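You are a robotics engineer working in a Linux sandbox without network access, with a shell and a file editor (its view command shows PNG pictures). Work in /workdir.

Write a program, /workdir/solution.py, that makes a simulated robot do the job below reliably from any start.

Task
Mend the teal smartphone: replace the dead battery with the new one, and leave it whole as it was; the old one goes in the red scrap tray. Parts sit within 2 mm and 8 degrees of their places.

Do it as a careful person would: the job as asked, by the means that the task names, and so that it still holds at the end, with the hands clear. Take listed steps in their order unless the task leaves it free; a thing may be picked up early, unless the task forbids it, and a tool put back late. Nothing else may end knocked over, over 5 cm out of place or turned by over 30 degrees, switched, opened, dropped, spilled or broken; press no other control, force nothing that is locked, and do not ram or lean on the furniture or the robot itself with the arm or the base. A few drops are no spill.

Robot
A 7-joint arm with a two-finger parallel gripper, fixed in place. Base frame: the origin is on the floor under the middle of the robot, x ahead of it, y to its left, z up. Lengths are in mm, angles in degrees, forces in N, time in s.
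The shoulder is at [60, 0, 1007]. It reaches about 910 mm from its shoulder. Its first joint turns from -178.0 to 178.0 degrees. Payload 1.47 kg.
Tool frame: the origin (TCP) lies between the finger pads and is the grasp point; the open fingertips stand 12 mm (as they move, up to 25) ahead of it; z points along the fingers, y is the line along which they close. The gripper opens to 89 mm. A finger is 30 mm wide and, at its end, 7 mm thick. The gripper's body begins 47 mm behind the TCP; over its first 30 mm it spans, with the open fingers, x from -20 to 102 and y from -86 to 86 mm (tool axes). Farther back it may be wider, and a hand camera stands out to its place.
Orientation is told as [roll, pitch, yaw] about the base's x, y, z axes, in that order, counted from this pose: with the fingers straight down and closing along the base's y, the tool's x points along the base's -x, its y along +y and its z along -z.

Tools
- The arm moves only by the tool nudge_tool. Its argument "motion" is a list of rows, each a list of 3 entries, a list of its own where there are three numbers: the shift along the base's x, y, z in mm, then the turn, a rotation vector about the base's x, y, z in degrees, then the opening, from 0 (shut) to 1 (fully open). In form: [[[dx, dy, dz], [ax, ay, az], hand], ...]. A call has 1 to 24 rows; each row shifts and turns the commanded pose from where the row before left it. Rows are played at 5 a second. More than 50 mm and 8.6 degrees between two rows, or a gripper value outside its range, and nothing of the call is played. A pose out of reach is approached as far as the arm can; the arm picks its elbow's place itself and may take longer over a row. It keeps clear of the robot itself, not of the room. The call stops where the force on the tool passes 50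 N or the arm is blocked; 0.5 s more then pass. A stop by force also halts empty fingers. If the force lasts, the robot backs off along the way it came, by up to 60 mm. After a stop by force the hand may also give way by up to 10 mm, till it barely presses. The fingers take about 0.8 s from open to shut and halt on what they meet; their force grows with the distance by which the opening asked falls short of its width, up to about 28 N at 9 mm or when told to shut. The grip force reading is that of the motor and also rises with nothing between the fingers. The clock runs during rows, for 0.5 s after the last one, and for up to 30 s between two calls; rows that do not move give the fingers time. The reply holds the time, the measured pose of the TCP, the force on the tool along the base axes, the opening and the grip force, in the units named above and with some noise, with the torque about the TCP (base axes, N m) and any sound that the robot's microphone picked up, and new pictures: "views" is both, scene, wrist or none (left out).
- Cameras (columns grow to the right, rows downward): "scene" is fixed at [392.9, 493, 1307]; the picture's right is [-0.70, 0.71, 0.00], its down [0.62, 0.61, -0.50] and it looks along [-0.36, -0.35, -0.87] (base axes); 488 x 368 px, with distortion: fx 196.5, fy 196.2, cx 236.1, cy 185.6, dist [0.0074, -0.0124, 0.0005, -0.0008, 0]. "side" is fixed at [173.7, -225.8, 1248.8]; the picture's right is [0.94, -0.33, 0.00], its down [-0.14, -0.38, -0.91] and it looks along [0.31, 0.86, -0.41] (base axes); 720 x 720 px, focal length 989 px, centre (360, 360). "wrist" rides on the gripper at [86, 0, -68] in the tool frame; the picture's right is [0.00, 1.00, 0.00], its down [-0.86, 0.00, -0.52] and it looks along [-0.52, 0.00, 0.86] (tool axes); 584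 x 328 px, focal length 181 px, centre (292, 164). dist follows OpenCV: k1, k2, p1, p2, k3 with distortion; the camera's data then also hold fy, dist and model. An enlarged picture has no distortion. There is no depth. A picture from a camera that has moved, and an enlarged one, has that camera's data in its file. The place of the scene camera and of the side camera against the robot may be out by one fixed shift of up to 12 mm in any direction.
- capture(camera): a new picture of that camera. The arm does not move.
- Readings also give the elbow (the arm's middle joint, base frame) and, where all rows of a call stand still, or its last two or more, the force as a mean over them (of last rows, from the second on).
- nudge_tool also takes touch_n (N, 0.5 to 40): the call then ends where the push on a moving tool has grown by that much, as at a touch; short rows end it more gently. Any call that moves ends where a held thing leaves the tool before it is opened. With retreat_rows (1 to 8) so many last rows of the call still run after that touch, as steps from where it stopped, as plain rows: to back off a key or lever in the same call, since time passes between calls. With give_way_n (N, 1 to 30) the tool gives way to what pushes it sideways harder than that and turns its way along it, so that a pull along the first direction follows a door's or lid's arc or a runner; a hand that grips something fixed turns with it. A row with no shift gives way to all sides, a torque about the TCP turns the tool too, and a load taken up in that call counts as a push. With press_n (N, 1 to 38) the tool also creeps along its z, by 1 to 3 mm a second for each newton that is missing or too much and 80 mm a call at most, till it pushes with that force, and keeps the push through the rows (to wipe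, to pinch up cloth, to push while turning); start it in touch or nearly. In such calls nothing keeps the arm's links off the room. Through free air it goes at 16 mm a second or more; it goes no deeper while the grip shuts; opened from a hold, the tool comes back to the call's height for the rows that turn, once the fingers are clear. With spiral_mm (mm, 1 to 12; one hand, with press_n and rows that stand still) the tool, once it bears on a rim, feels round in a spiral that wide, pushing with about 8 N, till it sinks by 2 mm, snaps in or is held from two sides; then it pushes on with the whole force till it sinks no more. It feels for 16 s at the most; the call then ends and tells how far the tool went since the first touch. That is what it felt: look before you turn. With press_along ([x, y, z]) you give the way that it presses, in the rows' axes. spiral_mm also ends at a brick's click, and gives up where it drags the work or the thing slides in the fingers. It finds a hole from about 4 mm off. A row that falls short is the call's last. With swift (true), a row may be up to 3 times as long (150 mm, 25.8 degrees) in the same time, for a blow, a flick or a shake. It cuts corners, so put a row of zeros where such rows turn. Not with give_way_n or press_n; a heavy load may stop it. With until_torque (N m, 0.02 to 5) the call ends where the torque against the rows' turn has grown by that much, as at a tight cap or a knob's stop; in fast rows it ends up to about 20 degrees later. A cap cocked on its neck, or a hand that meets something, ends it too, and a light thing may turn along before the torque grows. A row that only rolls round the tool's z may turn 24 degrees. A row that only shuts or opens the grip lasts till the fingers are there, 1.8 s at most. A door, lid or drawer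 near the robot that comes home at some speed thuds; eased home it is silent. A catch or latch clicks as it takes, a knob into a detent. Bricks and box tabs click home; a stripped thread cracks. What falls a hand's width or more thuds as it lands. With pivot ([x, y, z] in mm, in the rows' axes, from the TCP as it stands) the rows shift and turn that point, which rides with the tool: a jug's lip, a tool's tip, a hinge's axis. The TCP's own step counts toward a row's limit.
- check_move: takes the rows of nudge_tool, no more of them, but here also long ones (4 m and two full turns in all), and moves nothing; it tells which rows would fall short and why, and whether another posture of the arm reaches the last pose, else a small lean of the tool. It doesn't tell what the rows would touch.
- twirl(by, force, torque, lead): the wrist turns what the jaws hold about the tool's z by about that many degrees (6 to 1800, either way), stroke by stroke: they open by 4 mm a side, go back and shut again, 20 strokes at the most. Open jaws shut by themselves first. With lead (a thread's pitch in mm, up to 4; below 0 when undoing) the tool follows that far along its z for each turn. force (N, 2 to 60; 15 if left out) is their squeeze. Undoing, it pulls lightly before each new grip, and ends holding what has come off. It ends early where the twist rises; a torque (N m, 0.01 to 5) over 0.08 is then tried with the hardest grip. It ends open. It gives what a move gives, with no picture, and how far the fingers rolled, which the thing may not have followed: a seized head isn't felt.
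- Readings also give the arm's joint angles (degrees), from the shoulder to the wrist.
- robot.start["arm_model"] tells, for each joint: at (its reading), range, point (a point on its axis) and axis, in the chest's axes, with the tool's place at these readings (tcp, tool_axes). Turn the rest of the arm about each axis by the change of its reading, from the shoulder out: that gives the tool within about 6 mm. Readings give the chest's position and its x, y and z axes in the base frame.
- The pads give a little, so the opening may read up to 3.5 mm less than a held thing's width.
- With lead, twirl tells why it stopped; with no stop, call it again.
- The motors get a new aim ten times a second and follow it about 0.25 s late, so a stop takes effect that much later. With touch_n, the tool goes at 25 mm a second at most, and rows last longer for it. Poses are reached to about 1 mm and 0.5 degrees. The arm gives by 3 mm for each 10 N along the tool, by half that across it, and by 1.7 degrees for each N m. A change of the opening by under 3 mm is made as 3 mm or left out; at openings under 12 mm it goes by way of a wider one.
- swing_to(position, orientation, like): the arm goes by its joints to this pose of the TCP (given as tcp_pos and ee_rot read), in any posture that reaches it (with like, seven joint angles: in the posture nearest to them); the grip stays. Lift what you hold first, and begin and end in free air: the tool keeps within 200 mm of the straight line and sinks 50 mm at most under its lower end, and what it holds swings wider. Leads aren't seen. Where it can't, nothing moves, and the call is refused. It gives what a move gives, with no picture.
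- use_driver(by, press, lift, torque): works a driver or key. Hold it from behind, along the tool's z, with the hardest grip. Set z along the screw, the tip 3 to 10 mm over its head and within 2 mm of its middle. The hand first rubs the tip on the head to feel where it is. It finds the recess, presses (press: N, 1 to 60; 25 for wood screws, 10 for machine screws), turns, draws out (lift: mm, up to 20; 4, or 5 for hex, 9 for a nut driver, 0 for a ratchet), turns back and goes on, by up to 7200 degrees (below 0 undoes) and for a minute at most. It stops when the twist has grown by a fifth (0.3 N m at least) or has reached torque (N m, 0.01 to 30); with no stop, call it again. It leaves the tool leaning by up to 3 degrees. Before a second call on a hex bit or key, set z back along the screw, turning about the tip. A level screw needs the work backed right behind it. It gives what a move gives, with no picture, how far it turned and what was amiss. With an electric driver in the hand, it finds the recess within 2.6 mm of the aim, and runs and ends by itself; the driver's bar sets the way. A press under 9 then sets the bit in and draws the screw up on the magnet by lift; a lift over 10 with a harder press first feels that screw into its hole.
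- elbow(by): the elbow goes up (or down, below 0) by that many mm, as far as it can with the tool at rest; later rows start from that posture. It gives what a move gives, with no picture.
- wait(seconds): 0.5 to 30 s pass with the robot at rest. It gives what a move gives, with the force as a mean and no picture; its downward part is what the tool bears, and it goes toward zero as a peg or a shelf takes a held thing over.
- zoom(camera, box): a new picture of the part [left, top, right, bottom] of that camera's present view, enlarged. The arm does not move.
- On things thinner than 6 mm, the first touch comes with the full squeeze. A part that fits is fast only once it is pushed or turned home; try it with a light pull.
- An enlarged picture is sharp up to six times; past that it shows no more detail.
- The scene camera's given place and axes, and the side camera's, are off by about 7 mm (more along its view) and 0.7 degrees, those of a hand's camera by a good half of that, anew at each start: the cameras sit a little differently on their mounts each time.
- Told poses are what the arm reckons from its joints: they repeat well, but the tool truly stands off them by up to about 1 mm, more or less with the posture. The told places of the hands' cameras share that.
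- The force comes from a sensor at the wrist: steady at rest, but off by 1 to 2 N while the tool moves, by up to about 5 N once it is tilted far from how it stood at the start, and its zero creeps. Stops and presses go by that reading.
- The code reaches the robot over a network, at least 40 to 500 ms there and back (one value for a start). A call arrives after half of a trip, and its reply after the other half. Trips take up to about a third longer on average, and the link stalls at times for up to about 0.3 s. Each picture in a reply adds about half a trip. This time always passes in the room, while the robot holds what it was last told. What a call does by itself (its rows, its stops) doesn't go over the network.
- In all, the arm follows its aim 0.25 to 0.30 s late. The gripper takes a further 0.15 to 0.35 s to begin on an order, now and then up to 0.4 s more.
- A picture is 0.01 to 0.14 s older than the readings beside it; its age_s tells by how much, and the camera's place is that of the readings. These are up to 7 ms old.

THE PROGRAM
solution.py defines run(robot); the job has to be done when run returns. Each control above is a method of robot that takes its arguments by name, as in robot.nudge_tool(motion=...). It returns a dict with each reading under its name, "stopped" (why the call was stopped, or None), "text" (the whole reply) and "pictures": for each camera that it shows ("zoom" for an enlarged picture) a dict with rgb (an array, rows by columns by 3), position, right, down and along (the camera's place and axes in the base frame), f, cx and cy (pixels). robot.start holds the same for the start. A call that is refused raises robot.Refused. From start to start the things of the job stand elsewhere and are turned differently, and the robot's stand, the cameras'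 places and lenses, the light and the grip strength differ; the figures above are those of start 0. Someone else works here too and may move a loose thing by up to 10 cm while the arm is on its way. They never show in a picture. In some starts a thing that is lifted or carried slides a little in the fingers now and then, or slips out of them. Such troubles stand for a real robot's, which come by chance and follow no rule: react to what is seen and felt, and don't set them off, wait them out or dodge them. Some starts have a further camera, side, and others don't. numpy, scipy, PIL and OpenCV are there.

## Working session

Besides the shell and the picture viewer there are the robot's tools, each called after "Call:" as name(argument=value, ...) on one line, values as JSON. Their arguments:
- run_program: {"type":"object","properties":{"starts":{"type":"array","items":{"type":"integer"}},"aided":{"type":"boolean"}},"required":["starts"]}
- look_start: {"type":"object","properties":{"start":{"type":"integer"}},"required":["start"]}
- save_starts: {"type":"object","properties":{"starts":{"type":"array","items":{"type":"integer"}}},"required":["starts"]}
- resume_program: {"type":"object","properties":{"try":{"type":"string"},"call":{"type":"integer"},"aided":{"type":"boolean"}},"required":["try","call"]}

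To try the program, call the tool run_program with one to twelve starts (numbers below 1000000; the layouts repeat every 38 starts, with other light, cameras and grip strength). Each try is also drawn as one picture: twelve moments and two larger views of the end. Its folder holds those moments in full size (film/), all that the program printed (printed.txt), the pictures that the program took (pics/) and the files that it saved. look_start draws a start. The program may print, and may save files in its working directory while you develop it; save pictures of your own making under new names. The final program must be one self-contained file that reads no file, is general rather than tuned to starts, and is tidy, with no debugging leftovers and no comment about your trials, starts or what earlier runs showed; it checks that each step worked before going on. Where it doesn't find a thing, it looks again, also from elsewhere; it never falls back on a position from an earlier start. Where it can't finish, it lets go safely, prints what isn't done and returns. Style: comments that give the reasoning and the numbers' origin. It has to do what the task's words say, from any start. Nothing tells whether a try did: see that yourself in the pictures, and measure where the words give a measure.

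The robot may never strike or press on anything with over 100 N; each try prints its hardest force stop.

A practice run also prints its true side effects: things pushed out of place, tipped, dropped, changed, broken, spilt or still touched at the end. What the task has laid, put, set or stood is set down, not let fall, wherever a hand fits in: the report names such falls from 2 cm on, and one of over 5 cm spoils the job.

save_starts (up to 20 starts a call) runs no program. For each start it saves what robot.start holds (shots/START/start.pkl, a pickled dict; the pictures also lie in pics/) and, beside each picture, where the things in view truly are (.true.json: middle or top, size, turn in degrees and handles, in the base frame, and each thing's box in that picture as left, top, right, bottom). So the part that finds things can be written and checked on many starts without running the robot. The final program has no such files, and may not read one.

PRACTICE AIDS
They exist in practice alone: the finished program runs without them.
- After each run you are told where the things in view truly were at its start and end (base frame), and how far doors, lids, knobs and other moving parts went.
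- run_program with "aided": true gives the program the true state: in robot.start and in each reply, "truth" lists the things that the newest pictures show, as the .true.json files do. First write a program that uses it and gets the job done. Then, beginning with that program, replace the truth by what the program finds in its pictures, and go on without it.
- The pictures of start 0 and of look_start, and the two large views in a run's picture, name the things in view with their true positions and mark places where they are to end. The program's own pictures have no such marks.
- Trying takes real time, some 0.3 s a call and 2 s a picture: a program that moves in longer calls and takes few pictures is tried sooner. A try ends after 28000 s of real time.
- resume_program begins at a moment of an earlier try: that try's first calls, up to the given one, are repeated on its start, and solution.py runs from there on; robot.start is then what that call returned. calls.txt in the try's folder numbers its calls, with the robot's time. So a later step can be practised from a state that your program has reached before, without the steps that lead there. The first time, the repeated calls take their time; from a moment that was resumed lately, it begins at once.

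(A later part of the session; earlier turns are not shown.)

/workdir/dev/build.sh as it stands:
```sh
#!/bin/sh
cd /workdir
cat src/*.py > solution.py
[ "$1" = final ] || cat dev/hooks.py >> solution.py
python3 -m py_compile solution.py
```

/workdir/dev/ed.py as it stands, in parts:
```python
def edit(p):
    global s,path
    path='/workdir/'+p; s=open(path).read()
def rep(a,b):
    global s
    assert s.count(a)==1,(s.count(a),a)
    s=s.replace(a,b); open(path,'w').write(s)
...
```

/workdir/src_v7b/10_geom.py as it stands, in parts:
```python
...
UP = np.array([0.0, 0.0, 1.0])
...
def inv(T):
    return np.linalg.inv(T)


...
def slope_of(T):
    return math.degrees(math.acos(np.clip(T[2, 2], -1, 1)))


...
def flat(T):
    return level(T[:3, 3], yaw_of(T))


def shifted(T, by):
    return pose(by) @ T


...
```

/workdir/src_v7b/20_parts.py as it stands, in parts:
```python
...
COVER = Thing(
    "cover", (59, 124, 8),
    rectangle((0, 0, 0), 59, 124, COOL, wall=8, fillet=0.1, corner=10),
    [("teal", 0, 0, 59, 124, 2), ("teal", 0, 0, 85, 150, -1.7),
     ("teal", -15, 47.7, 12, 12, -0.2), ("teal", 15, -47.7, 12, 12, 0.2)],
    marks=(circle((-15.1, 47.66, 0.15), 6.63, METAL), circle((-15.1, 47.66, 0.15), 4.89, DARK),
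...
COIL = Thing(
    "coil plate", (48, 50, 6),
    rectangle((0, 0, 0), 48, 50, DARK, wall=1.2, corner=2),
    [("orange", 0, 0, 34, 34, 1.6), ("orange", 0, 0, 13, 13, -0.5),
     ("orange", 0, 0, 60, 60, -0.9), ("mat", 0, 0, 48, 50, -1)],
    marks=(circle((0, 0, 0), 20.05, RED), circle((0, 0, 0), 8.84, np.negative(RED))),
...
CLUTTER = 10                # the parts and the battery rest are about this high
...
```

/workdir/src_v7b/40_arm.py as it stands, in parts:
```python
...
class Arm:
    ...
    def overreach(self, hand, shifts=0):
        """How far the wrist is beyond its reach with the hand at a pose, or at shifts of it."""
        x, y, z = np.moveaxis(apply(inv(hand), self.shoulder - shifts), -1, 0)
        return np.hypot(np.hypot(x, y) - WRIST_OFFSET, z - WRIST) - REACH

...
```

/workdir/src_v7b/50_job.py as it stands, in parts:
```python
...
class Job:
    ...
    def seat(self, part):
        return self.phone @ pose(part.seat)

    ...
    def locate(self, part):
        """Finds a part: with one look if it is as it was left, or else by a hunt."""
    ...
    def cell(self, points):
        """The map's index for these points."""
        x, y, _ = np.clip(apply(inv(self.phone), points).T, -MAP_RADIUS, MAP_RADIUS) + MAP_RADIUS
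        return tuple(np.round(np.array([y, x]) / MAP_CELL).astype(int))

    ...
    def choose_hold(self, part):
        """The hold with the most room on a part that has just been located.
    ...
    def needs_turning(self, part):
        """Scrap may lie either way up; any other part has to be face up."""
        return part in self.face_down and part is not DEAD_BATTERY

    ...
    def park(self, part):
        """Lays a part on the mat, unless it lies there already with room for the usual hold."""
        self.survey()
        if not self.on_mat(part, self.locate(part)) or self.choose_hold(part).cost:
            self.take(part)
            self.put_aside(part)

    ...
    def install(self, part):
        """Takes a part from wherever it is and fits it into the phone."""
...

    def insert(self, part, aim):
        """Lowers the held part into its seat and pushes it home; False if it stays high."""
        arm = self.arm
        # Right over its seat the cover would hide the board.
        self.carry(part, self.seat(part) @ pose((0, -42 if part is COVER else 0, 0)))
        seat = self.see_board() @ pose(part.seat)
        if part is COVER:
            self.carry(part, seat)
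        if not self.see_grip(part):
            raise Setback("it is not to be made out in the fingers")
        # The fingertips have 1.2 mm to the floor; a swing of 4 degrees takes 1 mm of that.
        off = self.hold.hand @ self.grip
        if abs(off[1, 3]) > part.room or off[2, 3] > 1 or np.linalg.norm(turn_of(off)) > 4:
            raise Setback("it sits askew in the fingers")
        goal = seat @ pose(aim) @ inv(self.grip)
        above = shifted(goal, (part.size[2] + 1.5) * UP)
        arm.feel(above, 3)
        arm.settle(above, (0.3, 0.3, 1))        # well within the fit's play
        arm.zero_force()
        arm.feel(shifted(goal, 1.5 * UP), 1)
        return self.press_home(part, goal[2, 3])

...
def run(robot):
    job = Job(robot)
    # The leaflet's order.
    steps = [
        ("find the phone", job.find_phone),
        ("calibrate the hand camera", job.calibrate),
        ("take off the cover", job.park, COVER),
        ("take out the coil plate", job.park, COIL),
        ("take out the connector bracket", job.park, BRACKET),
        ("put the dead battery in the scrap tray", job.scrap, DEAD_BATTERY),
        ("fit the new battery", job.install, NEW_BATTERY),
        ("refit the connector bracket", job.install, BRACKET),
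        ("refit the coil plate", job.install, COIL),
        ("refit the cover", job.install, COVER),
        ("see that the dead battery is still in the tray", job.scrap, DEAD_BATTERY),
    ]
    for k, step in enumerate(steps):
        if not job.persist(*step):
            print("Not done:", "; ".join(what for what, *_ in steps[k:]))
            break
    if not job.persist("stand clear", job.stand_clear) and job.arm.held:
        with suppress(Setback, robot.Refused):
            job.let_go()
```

```bash
cd /workdir && sed -n 300,602p src/50_job.py
```

```text
            views = chain([self.arm.wide_view()], views)
        yield from (T for T in self.changes(part) if self.may_lie_at(part, T))
        heights = self.mat + part.size[2] + np.array([0, 16, 32])       # mat to open phone
        for view in views:
            for look in part.looks:
                found = search(view, look, self.phone[:3, 3], SEARCH_RADIUS, heights, 4)
                yield from [T for T in found if self.may_lie_at(part, T)][:4]

    def hunt(self, part):
        """The first clear sighting of a part. Failing that, the best of the fair ones near where
        it last was, for look-alikes are everywhere. A part that stands on its edge cannot be made
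        out from above; it shows only as a change that no sighting explains."""

        def promise(seen):
            """Three failed picks at a place outweigh any lead that a fair sighting can have."""
            misses = sum(gap_between(seen.pose, hand) < 30 for hand in self.failed)
            return seen.share - 0.06 * misses

        tried, fair = [], []
        for guess in self.candidates(part):
            if any(gap_between(guess, T) < 15 for T in tried):
                continue
            tried.append(guess)
            with suppress(Setback):         # the arm does not get to every place
                if seen := self.sight(part, guess):
                    if seen.share > 0.68:
                        return seen
                    way = gap_between(self.places.get(part, guess), seen.pose)
                    if seen.share > 0.52 and way < STRAY:
                        fair.append(seen)
        changes = list(self.changes(part))
        if changes and not any(gap_between(T, seen.pose) < 15 for T in changes for seen in fair):
            self.views_before = self.views
            for T in changes:
                self.brush(part, T)
            raise Setback("it may be standing on its edge")
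        if not fair:
            raise Setback("it is not to be seen")
        return max(fair, key=promise)

    def locate(self, part):
        """Finds a part: with one look if it is as it was left, or else by a hunt."""
        last, share = self.places.get(part), 0
        if last is not None and part not in self.arm.fallen:
            T, share = self.measure(part, part.looks[part in self.face_down], last)
        if share < 0.65:
            T, _, look, *_ = self.hunt(part)
            # A part that looks the same both ways round is taken to have turned the lesser way.
            if last is not None and abs(wrap(yaw_of(T) - yaw_of(last))) > look.period / 2:
                T = T @ spin(180)
            if self.on_mat(part, T):
                T = at_height(flat(T), self.mat + part.size[2])
                self.arm.fallen.discard(part)
            T, _ = best([(T, 0.5), self.measure(part, look, T)])
            (self.face_down.discard if look is part else self.face_down.add)(part)
        self.places[part] = T
        return T

    def on_mat(self, part, T):
        """With an edge on the lowest thing here, the foot plate, a part's middle is 4 mm higher.
        The bracket's height may read that much too high, but it would also slant by 13 degrees."""
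        doubt = 4.5 if part is BRACKET else 2.5
        return (T[2, 3] < self.mat + part.size[2] + doubt and slope_of(T) < 6
                and self.outside_tray(T[:3, 3]) > 0)

    def see_tray(self, view):
        """Notes where the tray is, if over half of its rim shows."""
        guesses = search(view, TRAY, self.phone[:3, 3], SEARCH_RADIUS, [self.mat + TRAY.size[2]], 2)
        T, share = recognise(view, TRAY, guesses + [self.tray] * (self.tray is not None), RESTING)
        if share > 0.55:
            self.tray = T
        return share > 0.55

    def see_board(self):
        """The phone's frame as seen now: the arm's reckoning varies by 1 mm with its posture."""
        view = self.arm.close_view(apply(self.phone, list(product((-30, 30), (30, 60), [-4]))))
        T, share = fit(view, BOARD, self.phone, BOLTED, 1.5)
        return T if share > 0.4 else self.phone

    def see_grip(self, part):
        """Measures how the part sits in the fingers. Where it does not look as expected, it
        may have slid or swung further than a fit reaches, so such poses are tried too."""
        expected = self.arm.hand @ self.grip
        view = self.arm.close_view(apply(expected, part.corners(6)))
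        T, share = fit(view, part.edges, expected, HELD, 1.5)
        slides = [pose((0, y, z), (swing, 0, 0))
                  for y in (-5, 0, 5) for z in (0, -2.5) for swing in (-14, -7, 0, 7, 14)]
        if share < 0.8:
            other, better = best(fit(view, part.edges, expected @ s, HELD, 3) for s in slides)
            if better > share + 0.2:
                T, share = other, better
        if share > 0.4:         # the fingers hide a good part of it
            self.grip = inv(self.arm.hand) @ T
        return share > 0.4

    # ---- Room for the parts and the hand ----

    def map_points(self):
        return grid(at_height(self.phone, self.mat), MAP_RADIUS, MAP_CELL)

    def cell(self, points):
        """The map's index for these points."""
        x, y, _ = np.clip(apply(inv(self.phone), points).T, -MAP_RADIUS, MAP_RADIUS) + MAP_RADIUS
        return tuple(np.round(np.array([y, x]) / MAP_CELL).astype(int))

    def bare_mat(self, view):
        return ndimage.median_filter(view.colour_maps(self.map_points())["mat"], 3) > 0

    def survey(self):
        """Maps the mat: what one view finds hidden behind a thing, another shows.
        True if the tray was seen too."""
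        self.views = [self.look_out(k) for k in range(3)]
        self.green = np.any([self.bare_mat(view) for view in self.views], axis=0)
        # The floor may look green too; the mat is the green that adjoins the fixture.
        labels, _ = ndimage.label(self.green | self.area(self.phone, *np.add(FOOT_PLATE, 30)))
        mat = np.uint8(labels == labels[self.cell(self.phone[:3, 3])])
        whole = cv2.fillConvexPoly(0 * mat, cv2.convexHull(cv2.findNonZero(mat)), 1)
        self.off_mat = ~ndimage.binary_erosion(whole, iterations=2)
        return any(self.see_tray(view) for view in self.views)

    def area(self, T, width, length):
        """The map's cells under a rectangle around a frame's origin."""
        return (abs(apply(inv(T), self.map_points())[..., :2]) < (width / 2, length / 2)).all(-1)

    def outside_tray(self, points):
        """How far these points lie outside the tray's outline; below 0 if inside."""
        if self.tray is None:
            return math.inf
        return (abs(apply(inv(self.tray), points)[..., :2]) - np.divide(TRAY.size[:2], 2)).max(-1)

    def ground(self, points, loose):
        """How high the tray, the fixture and the leaflet stand under these points.
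        Elsewhere there are loose things of the given heights."""
        x, y, _ = apply(inv(self.phone), points).T
        outside = self.outside_tray(points)
        height = np.select([outside < -TRAY_WALL, outside < 1], [TRAY_FLOOR, TRAY.size[2]],
                           np.zeros(len(points)) + loose)
        for bx, by, w, l, h in FIXTURE:
            height[(abs(x - bx) < w / 2 + 0.5) & (abs(y - by) < l / 2 + 0.5)] = h
        return self.mat + np.maximum(height, (y - LEAFLET) / 0.7)

    def clash(self, hand, width, bare):
        """How badly the open hand would meet things at a pose: 0 if not at all, about 4
        with a fingertip's corner on something, 30 with a whole fingertip."""
        if not self.arm.reaches(hand):
            return math.inf
        points = apply(hand, hand_points(width + 2 * FINGER_PLAY))
        ground = self.ground(points, CLUTTER * ~bare[self.cell(points)])
        depth = np.maximum(ground - points[:, 2], 0)
        return min(depth.max(), 3) + np.sum(depth ** 2) / 50

    def choose_hold(self, part):
        """The hold with the most room on a part that has just been located.
        Its cost is infinite if no hold is within reach."""
        T, upset = self.places[part], self.needs_turning(part)
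        off = inv(self.seat(part)) @ T
        if np.linalg.norm(off[:3, 3]) < 3 and slope_of(off) < 3 and not upset:
            return usual_hold(part)
        bare = self.green | self.off_mat | self.bare_mat(self.arm.wide_view())
        if not self.on_mat(part, T):        # it may lie lower than it seems, by a view's error
            T = shifted(T, -1.5 * UP)

        def cost(hold):
            """On the scale of a clash. A hold like one that has failed counts as three corners."""
            hand = T @ hold.hand
            askew = (hand[2, 0] / 0.2) ** 2         # a finger that is lower meets the floor
            again = sum(12 * math.exp(-unlike(hand, other) / 12) for other in self.failed)
            way = slope_of(hand) / 45 + abs(self.arm.last_joint(hand) - self.arm.joints[6]) / 200
            return hold.cost + self.clash(hand, hold.width, bare) + askew + again + way

        holds = all_holds(part)
        if part in self.arm.fallen:     # its pose is too unsure for any hold to be the usual one
            holds = [replace(hold, cost=hold.cost or SECOND_PICK) for hold in holds]
        hold = min(holds + tipping_holds(part) * upset, key=cost)
        return hold if cost(hold) < math.inf else replace(hold, cost=math.inf)

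    def open_mat(self, part):
        """Two maps: where the part may lie, and where the fingers may stand. They may also
        stand beyond the mat's border, and in the room kept for taking the other parts again."""
        for_part, for_fingers = self.green & ~self.off_mat, self.green | self.off_mat
        for other, T in self.places.items():
            if other is not part:
                kept = self.area(T, other.size[0] + 2 * FINGER_ROOM, 2 * FINGER_HALF_WIDTH)
                for_fingers &= ~self.area(T, *other.size[:2])
                for_part &= for_fingers & ~kept
        return for_part & ~self.area(self.phone, *FOOT_PLATE), for_fingers

    def spots(self, part, near, holds, free):
        """The poses, nearest first, at which a part lies within the free area and the holds
        are well within reach. A turn of 3 degrees counts as 1 mm, the way toward the
        leaflet fourfold."""
        points, (w, l, h) = self.map_points()[::2, ::2], part.size
        back = np.maximum(apply(inv(self.phone), points)[..., 1] - BACK, 0)
        way = np.linalg.norm(points - near[:3, 3], axis=-1) + 3 * back
        found = []
        for yaw in range(0, 360, 15):
            shape = stamp(0, part.tab / 2, w, l + part.tab, yaw + 180, 72, MAP_CELL)
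            fits = signal.fftconvolve(~free, shape, "same")[::2, ::2] < 0.5
            heading = yaw_of(self.phone) + yaw
            for hold in holds:
                fits &= self.arm.overreach(spin(heading) @ hold.hand, points) < -12
            cost = way + abs(wrap(heading - yaw_of(near))) / 3
            found += zip(cost[fits], points[fits] + h * UP, repeat(heading))
        return (level(point, heading) for _, point, heading in sorted(found, key=lambda f: f[0]))

    def free_spot(self, part, near, holds):
        """A place to lay a part, near a pose and with room for these holds. The margin
        around it is cut where room is short; in the end the least cramped place has to do."""
        rooms = [ndimage.distance_transform_edt(free) * MAP_CELL for free in self.open_mat(part)]
        cramped = []
        for margin in (20, 12, 6, 3, 0):
            for_part, for_fingers = (room > margin for room in rooms)
            for spot in self.spots(part, near, holds, for_part):
                clash = sum(self.clash(spot @ hold.hand, hold.width, for_fingers) for hold in holds)
                if clash == 0:
                    return spot
                if margin == 0 and clash < math.inf:
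                    cramped.append((spot, -clash))
        if not cramped:
            raise Setback("there is no free place on the mat")
        return best(cramped)[0]

    # ---- Handling ----

    def approach(self, goal):
        """Takes the hand over an unusual pose. It turns high up, and leans only when there."""
        arm, goal = self.arm, at_height(goal, self.arm.hand[2, 3])
        arm.go(flat(arm.hand))
        arm.go(at_height(flat(goal), self.top + HIGH))
        arm.untwist()
        arm.go(flat(goal))
        arm.go(goal)

    def straddle(self, part, hold, goal):
        """Brings the open fingers down on either side of a part."""
        arm, gap = self.arm, hold.width + 2 * FINGER_PLAY
        out = unit(UP - goal[2, 0] * goal[:3, 0])       # upward, but with each finger in its plane
        start = shifted(goal, (arm.hand - goal)[2, 3] / out[2] * out)
        arm.set_gap(gap)
        (self.approach if hold.cost else arm.go)(start)
        above = shifted(goal, (part.depth + 3) * out)
        if arm.feel(above, 5):
            raise Setback("something is in the fingers' way")
        arm.settle(above, (0.45, 0.45, 1))      # in the phone the fingers have about 1 mm to spare
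        if hold.cost:
            # The height of a fallen part is less sure, so the fingers feel for the floor. They
            # come back by what they lengthen as they close.
            longer = finger_reach(hold.width) - finger_reach(gap)
            arm.feel(shifted(goal, -(longer + 3) * out), 1.5)
            arm.move(shifted(arm.hand, (longer + 0.6) * out))
        elif not arm.feel(goal, 2) or arm.hand[2, 3] < goal[2, 3] + 1:
            arm.settle(goal, (1, 1, 0.4))
        # It takes 1.5 mm to hold a part by. One that is hemmed in is pinched with less in the
        # end: even a miss shifts it to where there may be more room.
        if arm.hand[2, 3] > goal[2, 3] + part.depth - 1.5 and not (hold.cost and self.hard_to_get):
            raise Setback("the fingers do not get down beside it")

    def pinch(self, part, hold):
        """Closes the fingers on a part and returns the width that they hold. They stop short
        of it first: a finger caught behind a rib would pull on it with twice the grip force."""
        arm, before = self.arm, self.arm.force
        arm.set_gap(hold.width + 1)
        if np.linalg.norm(arm.force - before) < 12:     # a loose part gives way under far less
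            arm.set_gap(0)
            # Taken lengthwise, a battery may have a finger on its tab or beside it.
            for width in (hold.width, hold.width - part.tab * (hold.turn % 180 > 0)):
                # A hold that reads narrow is on an edge only; it has to do if no better one is had.
                if arm.fits(width) and (arm.gap > width - 1 or self.hard_to_get):
                    return width
        arm.set_gap(max(arm.gap, hold.width) + 2 * FINGER_PLAY)
        raise Setback("the fingers do not close on it")

    def drag(self, part):
        """Draws a part 25 mm toward more room, or back within reach, with the shut fingertips
        on its top. Their pads grip it better than it grips what it lies on."""
        arm, T = self.arm, self.places[part]
        bare = self.green | self.off_mat | self.area(T, *np.add(part.size[:2], 8))
        spots = np.vstack([apply(T, k * part.corners()[::2]) for k in (0, 0.4, 0.8)])

        def bad(way):
            """Steps up, drops of over 10 mm, and how far the upright hand stays out of reach."""
            swept = np.vstack([spots + k * way for k in (0.5, 1, 1.5)]) - part.size[2] * UP
            step = self.ground(swept, CLUTTER * ~bare[self.cell(swept)]) - swept[:, 2]
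            beyond = arm.overreach(shifted(flat(T), way + 50 * UP))
            return np.maximum(step, -10 - step).clip(0).sum() + max(beyond + 20, 0)

        def cost(hand):
            """Only the tray and the fixture count: the fingers stay over loose things."""
            clashes = [self.clash(shifted(hand, k * way), 0, bare | True) for k in (0, 1)]
            return sum(clashes) + gap_between(hand, T) / 20 + slope_of(hand) / 10

        way = min((apply(spin(yaw), (25, 0, 0)) for yaw in range(0, 360, 15)), key=bad)
        # Leaned fingers touch with a corner, and reach 140 mm farther.
        tips = [pose(turn=(lean, 0, 0)) @ pose((0, y, finger_reach(0)))
                for lean, y in ((0, -12), (0, 0), (0, 12), (30, 15), (-30, -15))]
        places = product(spots, yaw_of(self.phone) + np.arange(0, 360, 45), tips)
        hand = min((level(spot, yaw) @ tip for spot, yaw, tip in places), key=cost)
        self.approach(hand)
        arm.set_gap(0)
        if not arm.feel(shifted(hand, 5 * UP), 5) and arm.feel(shifted(hand, -5 * UP), 1.5):
            arm.move(shifted(arm.hand, way), 3, press_n=4, press_along=[0, 0, -1])

    def brush(self, part, T):
```

```bash
cd /workdir && cat src/10_geom.py src/20_parts.py
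```

```text
"""Replaces the battery of the teal smartphone.

The leaflet's order: cover, coil plate and connector bracket come off and are laid on the
mat; the dead battery goes to the scrap tray; the new one goes in; the three parts go back.

The fits leave under a millimetre, so all work is done by the hand camera, calibrated on
the phone itself, and by touch. A part and its seat are measured with that same camera just
before they are joined, which cancels most of its error. Every step ends with a check, and
starts afresh from what it sees if a part has slipped or been moved.
"""

import math
from contextlib import suppress
from dataclasses import dataclass, replace
from functools import cached_property, lru_cache, partial
from itertools import chain, groupby, product, repeat
from typing import NamedTuple

import cv2
import numpy as np
from scipy import ndimage, signal
from scipy.optimize import least_squares
from scipy.spatial.transform import Rotation

# --------------------------------------------------------------------------
# Frames. A pose is a 4 x 4 matrix in mm; angles are in degrees.
# --------------------------------------------------------------------------

UP = np.array([0.0, 0.0, 1.0])


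def pose(shift=(0, 0, 0), turn=(0, 0, 0)):
    """The pose with this origin and this rotation vector."""
    T = np.eye(4)
    T[:3, :3] = Rotation.from_rotvec(np.asarray(turn, float), degrees=True).as_matrix()
    T[:3, 3] = shift
    return T


def level(point, yaw):
    return pose(point, (0, 0, yaw))


def spin(yaw):
    return level((0, 0, 0), yaw)


def inv(T):
    return np.linalg.inv(T)


def apply(T, points):
    return np.asarray(points, float) @ T[:3, :3].T + T[:3, 3]


def turn_of(T):
    return Rotation.from_matrix(T[:3, :3]).as_rotvec(degrees=True)


def numbers(T):
    return np.r_[T[:3, 3], turn_of(T)]


def yaw_of(T):
    return math.degrees(math.atan2(T[1, 0], T[0, 0]))


def slope_of(T):
    return math.degrees(math.acos(np.clip(T[2, 2], -1, 1)))


def gap_between(T, other):
    """The level distance between two frames' origins."""
    return math.dist(T[:2, 3], other[:2, 3])


def flat(T):
    return level(T[:3, 3], yaw_of(T))


def shifted(T, by):
    return pose(by) @ T


def at_height(T, z):
    return shifted(T, (z - T[2, 3]) * UP)


def wrap(angle, period=360.0):
    return (angle + period / 2) % period - period / 2


def unit(v):
    return v / np.linalg.norm(v, axis=-1, keepdims=True)


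# --------------------------------------------------------------------------
# The things of the job. Each has its origin in the middle of its top face, y
# toward the phone's camera end, z up. All sizes were measured on the parts, in
# close pictures from several sides and by touch.
# --------------------------------------------------------------------------

MAT_RGB = np.array([100.0, 130.0, 108.0])   # pictures are balanced so that the mat reads this

# For finding things roughly: hue and its tolerance, range of saturation, least brightness.
# Glare adds white, which lowers the saturation but keeps the hue.
COLOURS = {
    "mat": (137, 25, 0.10, 0.40, 0),
    "teal": (183, 18, 0.17, 1, 0),
    "blue": (222, 16, 0.25, 1, 0),
    "orange": (25, 9, 0.30, 1, 0),
    "red": (2, 11, 0.35, 1, 0),
    "grey": (0, 180, 0, 0.14, 0),
    "steel": (0, 180, 0, 0.16, 78),     # the dark grey plastics mostly read less
    "warm": (40, 62, 0.16, 1, 55),      # steel that mirrors the red tray, and some of the mat
}

# For finding edges exactly: mixes of R, G and B that are higher inside a shape than outside.
COOL = (-1, 0, 1)           # teal or blue against anything else
WARM = (1, -0.5, -0.5)      # red against anything else
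METAL = (1, -1, 0.3)        # any grey against green; the mat reads 0 in light and shade alike
GREEN = (-1, 1, 0)
DARK = (-0.6, -0.4, 0)
AMBER = (0.3, 0.7, -1)      # orange, against the red tray too
RED = (1, -0.3, 0)          # red, white or copper (even in glare) against dark grey or blue
LIGHT = (0.5, 0.5, 0.5)     # plain brightness


def rectangle(centre, width, length, mix, wall=0.0, fillet=0.0, corner=1.5):
    """Edge points on a level rectangle, each as x, y, z, outward x and y, height of the
    wall under it, radius of its fillet, colour mix. Corners are left out. The number of
    points grows with the root of a side's length, so that short edges keep their say."""
    rows = []
    for nx, ny in ((-1, 0), (1, 0), (0, 1), (0, -1)):
        half = (length if nx else width) / 2 - corner
        for s in np.linspace(-half, half, round(3 * math.sqrt(half))):
            point = np.add(centre, (nx * width / 2 + s * ny, ny * length / 2 + s * nx, 0))
            rows.append([*point, nx, ny, wall, fillet, *mix])
    return np.array(rows)


def circle(centre, radius, mix):
    """Edge points on a level circle, in the same form."""
    angles = np.linspace(0, 2 * np.pi, round(9 * math.sqrt(radius)), endpoint=False)
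    return np.array([[*np.add(centre, (radius * c, radius * s, 0)), c, s, 0, 0, *mix]
                     for c, s in zip(np.cos(angles), np.sin(angles))])


@dataclass(eq=False)
class Thing:
    """A thing's size and look, and how it is handled. The weights of its patches are such
    that the right colours score about 1 and any one plain colour about 0."""

    name: str
    size: tuple                 # width (the jaws take it across this), length, height
    outline: np.ndarray         # edges that show whichever side is up
    patches: list               # colour, x, y, width, length, weight: its rough look from above
    mirrored: tuple = ()        # further patches for when it lies aslant and mirrors other things
    marks: tuple = ()           # edges that show only with its face up
    back: dict = None           # the fields that differ when it lies face down
    period: int = 360           # it looks the same when turned by this
    tab: float = 0              # how far a tab stands out at its end
    seat: tuple = (0, 0, 0)     # its origin in the phone's frame
    gate: tuple = ((0, 0, 0), 0)    # shift and yaw from its seat by which it leaves and comes back
    depth: float = 0            # fingertips go this far below its top, 1.2 mm short of the floor
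    lean: float = 0             # of the hand, about the jaws' line
    room: float = 0             # how far along it the fingers may sit off the middle in the phone
    snap: float = 0             # the most it is pushed to make its clips catch; 0: it has none

    @property
    def edges(self):
        return np.vstack([self.outline, *self.marks])

    @cached_property
    def looks(self):
        """The thing face up and face down; in the latter its back is taken for its top."""
        return self, replace(self, **self.back)

    def corners(self, margin=0.0):
        """Of the box around it, tab included."""
        w, l, h = self.size
        return np.array(list(product((-w / 2 - margin, w / 2 + margin),
                                     (-l / 2 - margin, l / 2 + self.tab + margin), (0, -h))))


def plain(colour, width, length):
    """Patches for a rectangle of one colour with none of that colour around it."""
    whole = (width + 20) * (length + 20)
    weight = 1 / (1 - width * length / whole)
    return [(colour, 0, 0, width, length, weight),
            (colour, 0, 0, width + 20, length + 20, -weight)]


def battery_tab(side):
    """The orange tab as seen from the battery's face (1) or its back (-1)."""
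    edges = rectangle((5.95 * side, 35.6, min(side, 0)), 10, 13.2, AMBER, corner=1)
    return edges[edges[:, 4] > -1]          # its near end runs into the cell


def bracket_back():
    """The bracket from below: a thin plate with a foot at each end. The steps from foot to
    plate are all that tells this side from the other, so they count twice."""
    plate = rectangle((0, 0, -3.3), 28, 11.95, METAL, corner=1)
    feet = np.vstack([rectangle((x, 0, 0), 4, 11.95, METAL, corner=1) for x in (-15.85, 15.85)])
    steps = feet[:, 0] * feet[:, 3] < 0
    feet[steps, 7:] = LIGHT
    return np.vstack([plate[plate[:, 4] != 0], feet, feet[steps]])


# The phone's frame is that of its seated cover. The cover passes the phone's edge end first:
# should it slip there, it is least likely to roll over. Push fits need up to 30 N.
COVER = Thing(
    "cover", (59, 124, 8),
    rectangle((0, 0, 0), 59, 124, COOL, wall=8, fillet=0.1, corner=10),
    [("teal", 0, 0, 59, 124, 2), ("teal", 0, 0, 85, 150, -1.7),
     ("teal", -15, 47.7, 12, 12, -0.2), ("teal", 15, -47.7, 12, 12, 0.2)],
    marks=(circle((-15.1, 47.66, 0.15), 6.63, METAL), circle((-15.1, 47.66, 0.15), 4.89, DARK),
           circle((-3.06, 47.68, 0), 2.12, METAL)),
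    back=dict(patches=plain("teal", 59, 124), marks=(), period=180),
    gate=((0, -140, 0), 0), depth=6.5, room=15, snap=36)

# The closed phone from afar: the cover, with mat around it.
PHONE = replace(COVER, patches=COVER.patches + [("mat", 0, 0, 170, 230, 0.8)])

COIL = Thing(
    "coil plate", (48, 50, 6),
    rectangle((0, 0, 0), 48, 50, DARK, wall=1.2, corner=2),
    [("orange", 0, 0, 34, 34, 1.6), ("orange", 0, 0, 13, 13, -0.5),
     ("orange", 0, 0, 60, 60, -0.9), ("mat", 0, 0, 48, 50, -1)],
    marks=(circle((0, 0, 0), 20.05, RED), circle((0, 0, 0), 8.84, np.negative(RED))),
    back=dict(patches=plain("grey", 48, 50), marks=()),
    period=180, seat=(0, -12.6, -1.9), depth=4.8, room=8)

# Upright fingers (30 mm wide) would stand on the battery and the camera module. Leaned by
# 30 degrees, only a corner of each goes down, into the 6 mm gap between the bracket's ribs.
# It passes the phone's edge broadside, so that it overhangs the edge for the shortest way.
BRACKET = Thing(
    "connector bracket", (36, 12, 4.5),
    rectangle((0, 0, 0), 35.7, 11.95, METAL, corner=1),
    [("steel", 0, 0, 36, 12, 1.5), ("steel", 0, 0, 50, 26, -1.5)],
    mirrored=(("warm", 0, 0, 36, 12, 1.5), ("warm", 0, 0, 50, 26, -1.5)),
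    back=dict(outline=bracket_back()),
    period=180, seat=(0, 26.5, -1.8), gate=((0, 0, 0), -90),
    depth=3.4, lean=30, room=1.2, snap=26)

TAB_ON_FACE, TAB_ON_BACK = (("orange", x, 35.6, 10, 13, 0.3) for x in (6, -6))

DEAD_BATTERY = Thing(
    "dead battery", (42, 58, 4.6),
    rectangle((0, 0, 0), 42, 58, DARK, wall=4.6, fillet=0.75, corner=8),
    [TAB_ON_FACE, ("red", 0, -9.55, 30, 12, 0.7), ("red", 0, 0, 42, 58, -0.5),
     ("grey", 0, 0, 42, 58, 0.45), ("grey", 0, -9.55, 30, 12, -0.3), ("blue", 0, 0, 42, 58, -1)],
    marks=(battery_tab(1), rectangle((0, -9.55, 0), 30.6, 12.1, RED, corner=1)),
    back=dict(patches=[*plain("grey", 42, 58), TAB_ON_BACK, ("blue", 0, 0, 42, 58, -1)],
              marks=(battery_tab(-1),)),
    tab=13.2, seat=(0, -12.6, -3.6), depth=3.3, room=3.5)

NEW_BATTERY = replace(
    DEAD_BATTERY, name="new battery",
    outline=rectangle((0, 0, 0), 42, 58, COOL, wall=4.6, fillet=0.75, corner=2),
    patches=[TAB_ON_FACE, ("blue", 0, 0, 42, 58, 1.7), ("blue", 0, 0, 62, 78, -1.4)],
    marks=(battery_tab(1), rectangle((0, -15.75, 0), 26.85, 10.8, RED, corner=1)),
    back=dict(patches=[*plain("blue", 42, 58), TAB_ON_BACK], marks=(battery_tab(-1),)))

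TRAY = Thing(
    "scrap tray", (120, 110, 25),
    rectangle((0, 0, 0), 120, 110, WARM, wall=14, fillet=1, corner=15),
    [("red", 0, 0, 120, 110, 2.3), ("red", 0, 0, 160, 150, -2.3)],
    period=180)

# What stays in the open phone, in the phone's frame: camera module, lens, shield, board edges.
BOARD = np.vstack([
    rectangle((-15, 47.5, -2.1), 13, 13, METAL), circle((-15, 47.5, -1.44), 3.98, DARK),
    rectangle((11.57, 46.96, -4.64), 19, 13, METAL),
    [row for row in rectangle((0, 40, -6.1), 50, 36, GREEN) if row[3]]])

BENCH = 740                 # a usual bench height; only a first guess for the search
PHONE_HEIGHT = 39           # of the cover's top over the mat, in its fixture
FOOT_PLATE = (96, 170)      # of the fixture
# Blocks in the phone's frame, each as x, y, width, length, and height over the mat: foot plate,
# open phone, clamps; then board, shield, battery, speaker and camera module.
FIXTURE = [(0, 0, *FOOT_PLATE, 8), (0, 0, 62, 126, 31), (0, 0, 42, 184, 31),
           (0, 39, 50, 38, 33), (11.6, 47, 19, 13, 34.4), (0, -12.6, 42, 58, 35.4),
           (0, -50.5, 48, 15, 36), (-15, 47.5, 13, 13, 37.5)]
TRAY_FLOOR = 4              # over the mat
TRAY_WALL = 5               # it is no thicker than this
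CLUTTER = 10                # the parts and the battery rest are about this high
LEAFLET = 115               # it stands over 20 mm farther back than this y, and leans 7 mm in 10
```

```bash
cd /workdir && cat dev/ed.py && cat dev/resumebuild.py && cat dev/lg.sh && sh dev/lg.sh 072 722 | head -70
```

```text
def edit(p):
    global s,path
    path='/workdir/'+p; s=open(path).read()
def rep(a,b):
    global s
    assert s.count(a)==1,(s.count(a),a)
    s=s.replace(a,b); open(path,'w').write(s)
def between(a,b,new):
    global s
    i=s.index(a); j=s.index(b,i) if b else len(s)
    s=s[:i]+new+s[j:]; open(path,'w').write(s)
"""resumebuild.py RUN START CALL STEPINDEX NSTEPS: debug build that goes on from a logged moment."""
exec(open('/workdir/dev/off.py').read())
import re,os
r,s,n,k,m=map(int,sys.argv[1:6]); d=rundir(r,s)
_,hand,at,gains=[v for v in pickle.load(open(d+'/views.pkl','rb')) if v[0]<=n][-1]
P=phone(r,s); places={}; last=None
for l in open(d+'/log.txt'):
    if int(re.search(r'#(\d+)',l)[1])>n: break
    q=re.search(r'(measure|DROP) ([a-z ]+?)(?: in| out)? \[([^\]]+)\]',l)
    if q: places[q[2]]=[float(x) for x in q[3].split()]; last=q[2]
import base64,zlib
class _J: beside=Job.beside; phone=P; arm=type('A',(),dict(shoulder=np.array([60,0,1007.])))
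V=views(r,s); ks=sorted(V); VB=None
for i,c in enumerate(ks[:-2]):
    if c<n and all(math.dist(V[ks[i+q]].hand[:3,3],_J().beside(*LOOKOUTS[q])[:3,3])<12 and V[ks[i+q]].focal<200 for q in range(3)): VB=[V[ks[i+q]] for q in range(3)]
blob=base64.b64encode(zlib.compress(pickle.dumps([dict(v.__dict__,rgb=v.rgb.round().astype(np.uint8)) for v in VB]))).decode()
os.system('sh /workdir/dev/build.sh')
open('/workdir/solution.py','a').write(f'''
_run0=run
sys_argv={sys.argv!r}
def run(robot):
    st=dict(robot.wait(seconds=0.5)); st['pictures']=robot.capture(camera='wrist')['pictures']; st.setdefault('chest position',[0,0,1006.8])
    class R:
        start=st; Refused=robot.Refused
        def __getattr__(s,n): return getattr(robot,n)
    _i0=Job.__init__
    def i(j,rb):
        _i0(j,rb); j.phone=np.array({P.tolist()}); j.arm.camera=np.array({(inv(hand)@at).tolist()}); j.arm.gains=np.array({gains.tolist()})
        by={{p.name:p for p in (COVER,COIL,BRACKET,DEAD_BATTERY,NEW_BATTERY)}}
        j.places={{p:j.seat(p) for p in (COVER,COIL,BRACKET,DEAD_BATTERY)}}
        for a,x in {places}.items(): j.places[by[a]]=j.phone@pose(x[:3],x[3:])
        j.arm.fallen.add(by[{last!r}])
        import base64,zlib
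        for d in pickle.loads(zlib.decompress(base64.b64decode({blob!r}))):
            v=View.__new__(View); v.__dict__=dict(d,rgb=d['rgb'].astype(np.float32)); j.views_before.append(v)
        if len(sys_argv)>6: j.places[by[{last!r}]]=j.phone@level([float(a) for a in sys_argv[6].split(',')],0)
    Job.__init__=i
    _p0=Job.persist; c=[-1]
    def p(j,what,*a):
        c[0]+=1
        return _p0(j,what,*a) if {k}<=c[0]<{k+m} or what=='stand clear' else True
    Job.persist=p
    _run0(R())
''')
#!/bin/sh
# lg.sh run start [from to]
d=$(ls -d /workdir/runs/$(printf %03d $1)_start$2)
grep -v -E ' st \[|settle|ba max|  push|board|released|heard|tray True' $d/log.txt | awk -v a=${3:-0} -v b=${4:-99999} '$1>=a && $1<=b' | cut -c1-170ls: cannot access '/workdir/runs/058_start722': No such file or directory
grep: /log.txt: No such file or directory
```

```bash
cd /workdir && sh dev/lg.sh 72 722 | head -60; echo; sh dev/lg.sh 72 726 | head -50
```

```text
     1 #3   spot [425.58 582.07 777.61   0.     0.    44.85] (0.81, 0.84, 12, 0.02)
     8 #7   gains [1.24 1.37 1.37]
     8 #7   >> Done: find the phone
     9 #10  spot [427.   580.63 776.03   0.     0.    45.13] (0.94, 0.94, 12, 0.01)
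    32 #26  touch 3.51 F [-0.34 -0.41  0.5 ]
    32 #26  calib [424.19 580.81 779.54   0.     0.    44.92] cam [-1.34 -0.25 -3.58  0.37  0.07  0.2 ] (1.0, 1.0, 45, 0.94)
    32 #26  >> Done: calibrate the hand camera
    42 #36  measure cover [-0.1 -0.1  0.1 -0.  -0.  -0. ] q0.98 n 2 T[-1, 0, -5] y0 t0
    56 #48    shut 60 60.5 [-0.12 -0.11  0.28]
    58 #49    shut 0 59.1 [-0.1  -0.18  0.3 ]
    59 #50  picked cover [ 0.43  0.3  -0.26 -0.11 -0.03  0.41] 59.1
    59 #50  spot for cover [  32. -144.  -31.   -0.   -0.  -90.]
    63 #52  DROP cover out [  0. -78.  14.  -0.  -0.  -0.]
    69 #55  >> Setback (take off the cover): it slipped out of the fingers
   101 #70  sight cover [-40.2 -76.1 -15.1   6.8 -37.7  18.3] q0.93 m0.88  n 421 T[-39, -75, -19] y19 t38
   110 #72  measure cover [-40.6 -75.1 -15.    6.6 -37.8  18.2] q0.96 n 2 T[-39, -75, -19] y19 t38
   110 #73  HOLD cover turn 0 [ -2. -30.] cost 4.5 slope 47
   128 #86  >> Setback (take off the cover): the fingers do not get down beside it
   148 #100 sight cover [-40.3 -75.8 -15.1   6.4 -37.7  18.5] q0.93 m0.88  n 286 T[-39, -75, -19] y19 t38
   157 #102 measure cover [-40.4 -74.9 -14.9   6.4 -37.7  18.5] q0.99 n 2 T[-39, -75, -19] y19 t38
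   157 #103 HOLD cover turn 0 [26. 30.] cost 4.8 slope 47
   174 #115 >> Setback (take off the cover): the fingers do not get down beside it
   196 #129 sight cover [-40.2 -75.8 -15.    6.7 -37.7  18.3] q0.94 m0.89  n 289 T[-39, -75, -19] y19 t38
   204 #131 measure cover [-40.4 -75.2 -15.    6.5 -37.8  18.3] q0.97 n 2 T[-39, -75, -19] y19 t38
   204 #132 HOLD cover turn 0 [-44.  30.] cost 5.0 slope 47
   220 #141 DRAG from [-51.9 -75.2  13.5   0.1  -0.1 -89.9] to [-52.  -50.2  13.5] F [-0.2 -0.6  1. ]
   223 #142 DRAG end [-53.2 -55.1  15.1  -0.4  -0.4 -90.4] F [ 1.8 -8.5  5.5] True
   223 #142 >> Setback (take off the cover): it is hemmed in
   242 #155 sight cover [-38.7 -71.5 -14.5   7.8 -37.5  21.5] q0.94 m0.89  n 282 T[-37, -70, -19] y22 t38
   249 #157 measure cover [-39.4 -70.7 -14.7   7.6 -37.6  21.7] q0.98 n 2 T[-37, -70, -19] y22 t38
   249 #158 HOLD cover turn 0 [ 44. -30.] cost 5.0 slope 47
   267 #171 straddle [-0.42 -3.76  6.29  0.12  0.11  0.01] F [ 0.5  0.4 -0.1]
   269 #172   shut 60 59.9 [ 0.39  0.39 -0.04]
   271 #173   shut 0 0.0 [-0.12 -0.44  0.85]
   273 #174   shut 68.0 68.3 [0.17 0.13 0.46]
   273 #174 >> Setback (take off the cover): the fingers do not close on it
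   294 #188 sight cover [-43.9 -74.  -15.    4.  -38.   11.4] q0.93 m0.88  n 296 T[-42, -73, -19] y12 t38
   302 #190 measure cover [-43.7 -73.6 -14.8   3.8 -38.1  11.5] q0.97 n 2 T[-42, -73, -19] y12 t38
   302 #191 HOLD cover turn 0 [-49. -30.] cost 5.0 slope 47
   321 #205 straddle [ 0.23 -3.55  6.13  0.03 -0.01  0.06] F [0.4 0.2 0. ]
   323 #206   shut 60 59.9 [ 0.47  0.18 -0.07]
   324 #207   shut 0 0.0 [0.3  0.09 0.06]
   326 #208   shut 68.0 68.0 [0.41 0.06 0.05]
   326 #208 >> Setback (take off the cover): the fingers do not close on it
   346 #221 sight cover [-41.5 -73.8 -14.9   5.8 -38.   14.7] q0.94 m0.89  n 276 T[-40, -73, -19] y16 t38
   355 #223 measure cover [-41.8 -73.  -14.9   5.6 -38.   15. ] q0.96 n 2 T[-40, -73, -19] y16 t38
   355 #224 HOLD cover turn 0 [55. 15.] cost 4.8 slope 41
   371 #233 DRAG from [-53.4 -72.9  13.3  -0.1   0.2 -89.8] to [-46.9 -48.8  13.3] F [-0.2 -0.8  1. ]
   373 #234 DRAG end [-49.1 -57.5  17.2  -0.9  -0.4 -90.6] F [  1.2 -11.9   6.5] True
   373 #234 >> Setback (take off the cover): it is hemmed in
   394 #247 sight cover [-39.  -69.9 -14.9   7.9 -37.6  22.2] q0.93 m0.88  n 275 T[-37, -69, -19] y23 t38
   402 #249 measure cover [-39.3 -69.4 -14.9   7.8 -37.6  22.1] q1.00 n 2 T[-37, -69, -19] y23 t38
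   402 #250 HOLD cover turn 0 [-21.  30.] cost 4.8 slope 47
   418 #261 straddle [-0.03  4.11  6.74  0.16 -0.07  0.1 ] F [ 0.3 -0.4 -0.2]
   420 #262   shut 60 60.5 [ 0.39 -0.23 -0.14]
   422 #263   shut 0 0.0 [ 0.16 -0.85  0.05]
   424 #264   shut 68.0 68.3 [ 0.24 -0.13 -0.3 ]
   424 #264 >> Setback (take off the cover): the fingers do not close on it
   444 #277 sight cover [-38.3 -68.1 -14.9  10.  -37.1  28.7] q0.95 m0.90  n 287 T[-37, -67, -19] y30 t38
   452 #279 measure cover [-38.7 -67.5 -14.9   9.9 -37.1  28.7] q0.97 n 2 T[-37, -67, -19] y30 t38

     1 #3   spot [419.4  510.33 783.97   0.     0.    44.98] (0.97, 0.97, 12, 0.01)
    10 #7   gains [0.83 0.88 0.84]
    10 #7   >> Done: find the phone
    11 #10  spot [425.52 511.08 780.98   0.     0.    44.89] (0.86, 0.86, 12, 0.01)
    37 #26  touch -1.84 F [0.18 0.49 0.39]
    37 #26  calib [423.79 509.89 779.14   0.     0.    44.55] cam [-0.92 -1.43  2.17  0.12 -0.27  0.27] (1.0, 1.0, 45, 0.9)
    37 #26  >> Done: calibrate the hand camera
    49 #36  measure cover [-0.1  0.1  0.1 -0.  -0.   0.1] q0.90 n 2 T[0, -1, -4] y0 t0
    58 #42    shut 60 59.8 [ 0.08 -0.18  0.07]
    60 #43    shut 0 59.2 [-0.07 -0.42  0.44]
    61 #44  picked cover [ 0.08  0.18 -0.26 -0.   -0.02  0.05] 59.2
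    61 #44  spot for cover [  84. -136.  -31.    0.    0.  -90.]
    65 #46  DROP cover out [ -0. -49.  13.  -0.  -0.  -0.]
    71 #49  >> Setback (take off the cover): it slipped out of the fingers
    91 #61  sight cover [ 31.4 -84.3 -14.2   8.9  36.9 -27.9] q0.83 m0.62 DOWN n 267 T[30, -83, -18] y-29 t38
   104 #65  measure cover [ 32.2 -83.2 -14.4   9.1  36.9 -27.6] q0.94 n 2 T[30, -83, -18] y-29 t38
   104 #66  HOLD cover turn 0 [-4. 45.] cost 4.8 slope 56
   129 #83  >> Setback (take off the cover): the fingers do not get down beside it
   152 #97  sight cover [ 32.4 -83.5 -14.6   9.2  37.7 -27.4] q0.95 m0.90  n 305 T[30, -83, -18] y-29 t38
   161 #99  measure cover [ 32.5 -83.7 -14.8   9.3  37.6 -27.4] q0.89 n 2 T[30, -83, -18] y-29 t38
   161 #100 HOLD cover turn 0 [-28.  45.] cost 5.0 slope 56
   178 #109 >> Setback (take off the cover): the fingers do not get down beside it
   199 #122 sight cover [ 32.2 -83.6 -14.9   9.1  37.6 -27.4] q0.95 m0.90  n 303 T[30, -83, -18] y-29 t38
   207 #124 measure cover [ 32.5 -84.1 -15.3   9.2  37.5 -27.4] q0.84 n 2 T[30, -83, -18] y-29 t38
   207 #125 HOLD cover turn 0 [42. 45.] cost 5.2 slope 56
   222 #133 DRAG from [ 44.7 -84.2  13.   -0.    0.2 -89.9] to [ 51. -60.  13.] F [ 0.  -0.2  0.5]
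   225 #134 DRAG end [ 52.8 -64.4  12.2  -0.1  -0.5 -90. ] F [ 5.1 -2.8  4.6] True
   225 #134 >> Setback (take off the cover): it is hemmed in
   246 #147 sight cover [ 32.2 -80.8 -14.8   9.   37.7 -26.8] q0.93 m0.88  n 310 T[30, -80, -18] y-28 t38
   255 #149 measure cover [ 32.6 -80.8 -15.    9.1  37.6 -26.7] q0.87 n 2 T[30, -80, -18] y-28 t38
   255 #150 HOLD cover turn 0 [-51.  45.] cost 5.2 slope 56
   277 #165 straddle [ 0.67  5.39  5.8  -0.07  0.26 -0.12] F [-0.6  3.4 -1.3]
   279 #166   shut 60 59.5 [-0.65  3.26 -1.19]
   281 #167   shut 0 0.0 [-0.61  3.25 -1.16]
   283 #168   shut 68.0 67.7 [-0.62  3.24 -1.08]
   283 #168 >> Setback (take off the cover): the fingers do not close on it
   305 #181 sight cover [ 31.9 -80.3 -14.5   9.6  37.6 -28.8] q0.95 m0.90  n 303 T[30, -80, -18] y-30 t38
   315 #183 measure cover [ 32.1 -80.  -14.6   9.9  37.5 -28.8] q0.90 n 2 T[30, -80, -18] y-30 t38
   315 #184 HOLD cover turn 0 [19. 45.] cost 5.0 slope 56
   336 #199 straddle [-0.53  5.34  5.35 -0.14  0.22  0.17] F [-0.7  3.4 -1.1]
   338 #200   shut 60 59.5 [-0.74  3.43 -1.15]
   340 #201   shut 0 0.0 [-0.35  3.58 -0.57]
   342 #202   shut 68.0 68.0 [-0.49  3.53 -0.76]
   342 #202 >> Setback (take off the cover): the fingers do not close on it
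   363 #215 sight cover [ 32.1 -80.6 -15.2   8.7  37.7 -26.1] q0.93 m0.88  n 314 T[30, -80, -18] y-27 t38
   372 #217 measure cover [ 32.5 -80.9 -15.5   8.8  37.7 -26. ] q0.82 n 2 T[30, -80, -18] y-27 t38
   372 #218 HOLD cover turn 0 [-4. 45.] cost 4.8 slope 56
   387 #226 DRAG from [ 52.4 -74.8   6.3   0.2   0.3   0. ] to [ 52.2 -49.8   6.3] F [0.9 0.1 0.6]
   389 #227 DRAG end [ 53.1 -51.3   7.2   0.    0.    0. ] F [ 2.5 -1.2  4.6] True
   389 #227 >> Setback (take off the cover): it is hemmed in
```

```bash
cd /workdir && python3 - <<'E'
exec(open('/workdir/dev/ed.py').read())
edit('src/50_job.py')
rep('''            """Steps up, drops of over 10 mm, and how far the upright hand stays out of reach."""
            swept = np.vstack([spots + k * way for k in (0.5, 1, 1.5)]) - part.size[2] * UP
            step = self.ground(swept, CLUTTER * ~bare[self.cell(swept)]) - swept[:, 2]
            beyond = arm.overreach(shifted(flat(T), way + 50 * UP))
            return np.maximum(step, -10 - step).clip(0).sum() + max(beyond + 20, 0)
''','''            """Steps up, drops of over 10 mm, and how far the upright hand stays out of reach.
            Downhill is good: that takes a leaning part off its prop."""
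            swept = np.vstack([spots + k * way for k in (0.5, 1, 1.5)]) - part.size[2] * UP
            ground = self.ground(swept, CLUTTER * ~bare[self.cell(swept)])
            steps = np.maximum(ground - swept[:, 2], swept[:, 2].min() - 10 - ground).clip(0)
            beyond = arm.overreach(shifted(flat(T), way + 50 * UP))
            return steps.sum() + max(beyond + 20, 0) - way @ T[:3, 2]
''')
rep('''    def choose_hold(self, part):
        """The hold with the most room on a part that has just been located.
        Its cost is infinite if no hold is within reach."""
        T, upset = self.places[part], self.needs_turning(part)
        off = inv(self.seat(part)) @ T
        if np.linalg.norm(off[:3, 3]) < 3 and slope_of(off) < 3 and not upset:
''','''    def choose_hold(self, part):
        """The hold with the most room on a part that has just been located.
        Its cost is infinite if no hold is within reach."""
        T, upset = self.places[part], self.needs_turning(part)
        if self.at_seat(part, T) and not upset:
''')
rep('''    def on_mat(self, part, T):
''','''    def at_seat(self, part, T):
        """To what one view and the arm's reckoning can tell: 3 mm and 3 degrees."""
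        off = inv(self.seat(part)) @ T
        return np.linalg.norm(off[:3, 3]) < 3 and slope_of(off) < 3

    def on_mat(self, part, T):
''')
rep('''    def insert(self, part, aim):
''','''    def close(self):
        """Fits the cover. Should it slip, it may knock out the coil plate, which has no clips;
        so each try begins with the cover out of the way and a look at the plate."""
        self.park(COVER)
        if not self.at_seat(COIL, self.locate(COIL)):
            self.install(COIL)
        self.install(COVER)

    def insert(self, part, aim):
''')
rep('''("refit the cover", job.install, COVER),''','''("refit the cover", job.close),''')
E
grep -n "bad\|def drag\|DRAG\|install" dev/hooks.py dev/slipbuild.sh | head -20; python3 dev/resumebuild.py 72 722 55 2 1 && echo built
```

```text
dev/hooks.py:92:        if 'press_n' in o: _log('DRAG from',_rel(self.hand).round(1),'to',_rel(goal)[:3].round(1),'F',self.force)
dev/hooks.py:94:        if 'press_n' in o: _log('DRAG end',_rel(self.hand).round(1),'F',self.force,r)
built
```

Call:
resume_program(try="072_start722", call=55, aided=true)

```text
start 722: the program ran to its end; ended at 691 s after 351 calls; force stops 0; side effects: none; picture: runs/073_start722/film.png
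truly, at the start (base frame, mm): new battery middle [343.0, 417.0, 754.0], turned 56.0 degrees; smartphone cover middle [424.0, 580.0, 775.0], turned 45.0 degrees; red scrap tray top [272.0, 513.0, 744.0], turned 45.0 degrees; scrap tray middle [272.0, 513.0, 752.0], turned 45.0 degrees; battery rest middle [348.0, 414.0, 746.0], turned 56.0 degrees; door lever middle [-200.0, 538.0, 1021.0], turned to -0.0 degrees (shut 0.0, open 40.0)
truly, at the end (base frame, mm): new battery middle [343.0, 417.0, 754.0], turned 56.0 degrees; coil plate middle [432.0, 573.0, 774.0], turned 46.0 degrees; connector bracket middle [405.0, 599.0, 775.0], turned 45.0 degrees; smartphone cover middle [444.0, 505.0, 761.0], turned 97.0 degrees; dead battery middle [428.0, 576.0, 773.0], turned 45.0 degrees; red scrap tray top [272.0, 513.0, 744.0], turned 45.0 degrees; scrap tray middle [272.0, 513.0, 752.0], turned 45.0 degrees; battery rest middle [348.0, 414.0, 746.0], turned 56.0 degrees; smartphone leaflet middle [247.0, 794.0, 873.0], turned 46.0 degrees; polishing cloth middle [652.0, 831.0, 758.0], its own corners [[708.0, 819.0, 741.0], [695.0, 898.0, 751.0], [525.0, 826.0, 741.0], [667.0, 770.0, 741.0]], 24% lying open
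truly, parts that move: door lever turns from 0 (shut) to 40 (open) degrees: -0 at the start, -0 to -0 on the way, -0 at the end
the fingers do not get down beside it | it is hemmed in | the fingers do not close on it | it is hemmed in | the fingers do not close on it | it is hemmed in | the fingers do not close on it | it is hemmed in | Not done: take off the cover; take out the coil plate; take out the connector bracket; put the dead battery in the scrap tray; fit the new battery; refit the connector bracket; refit the coil plate; refit the cover; see that the dead battery is still in the tray cpu 157
```

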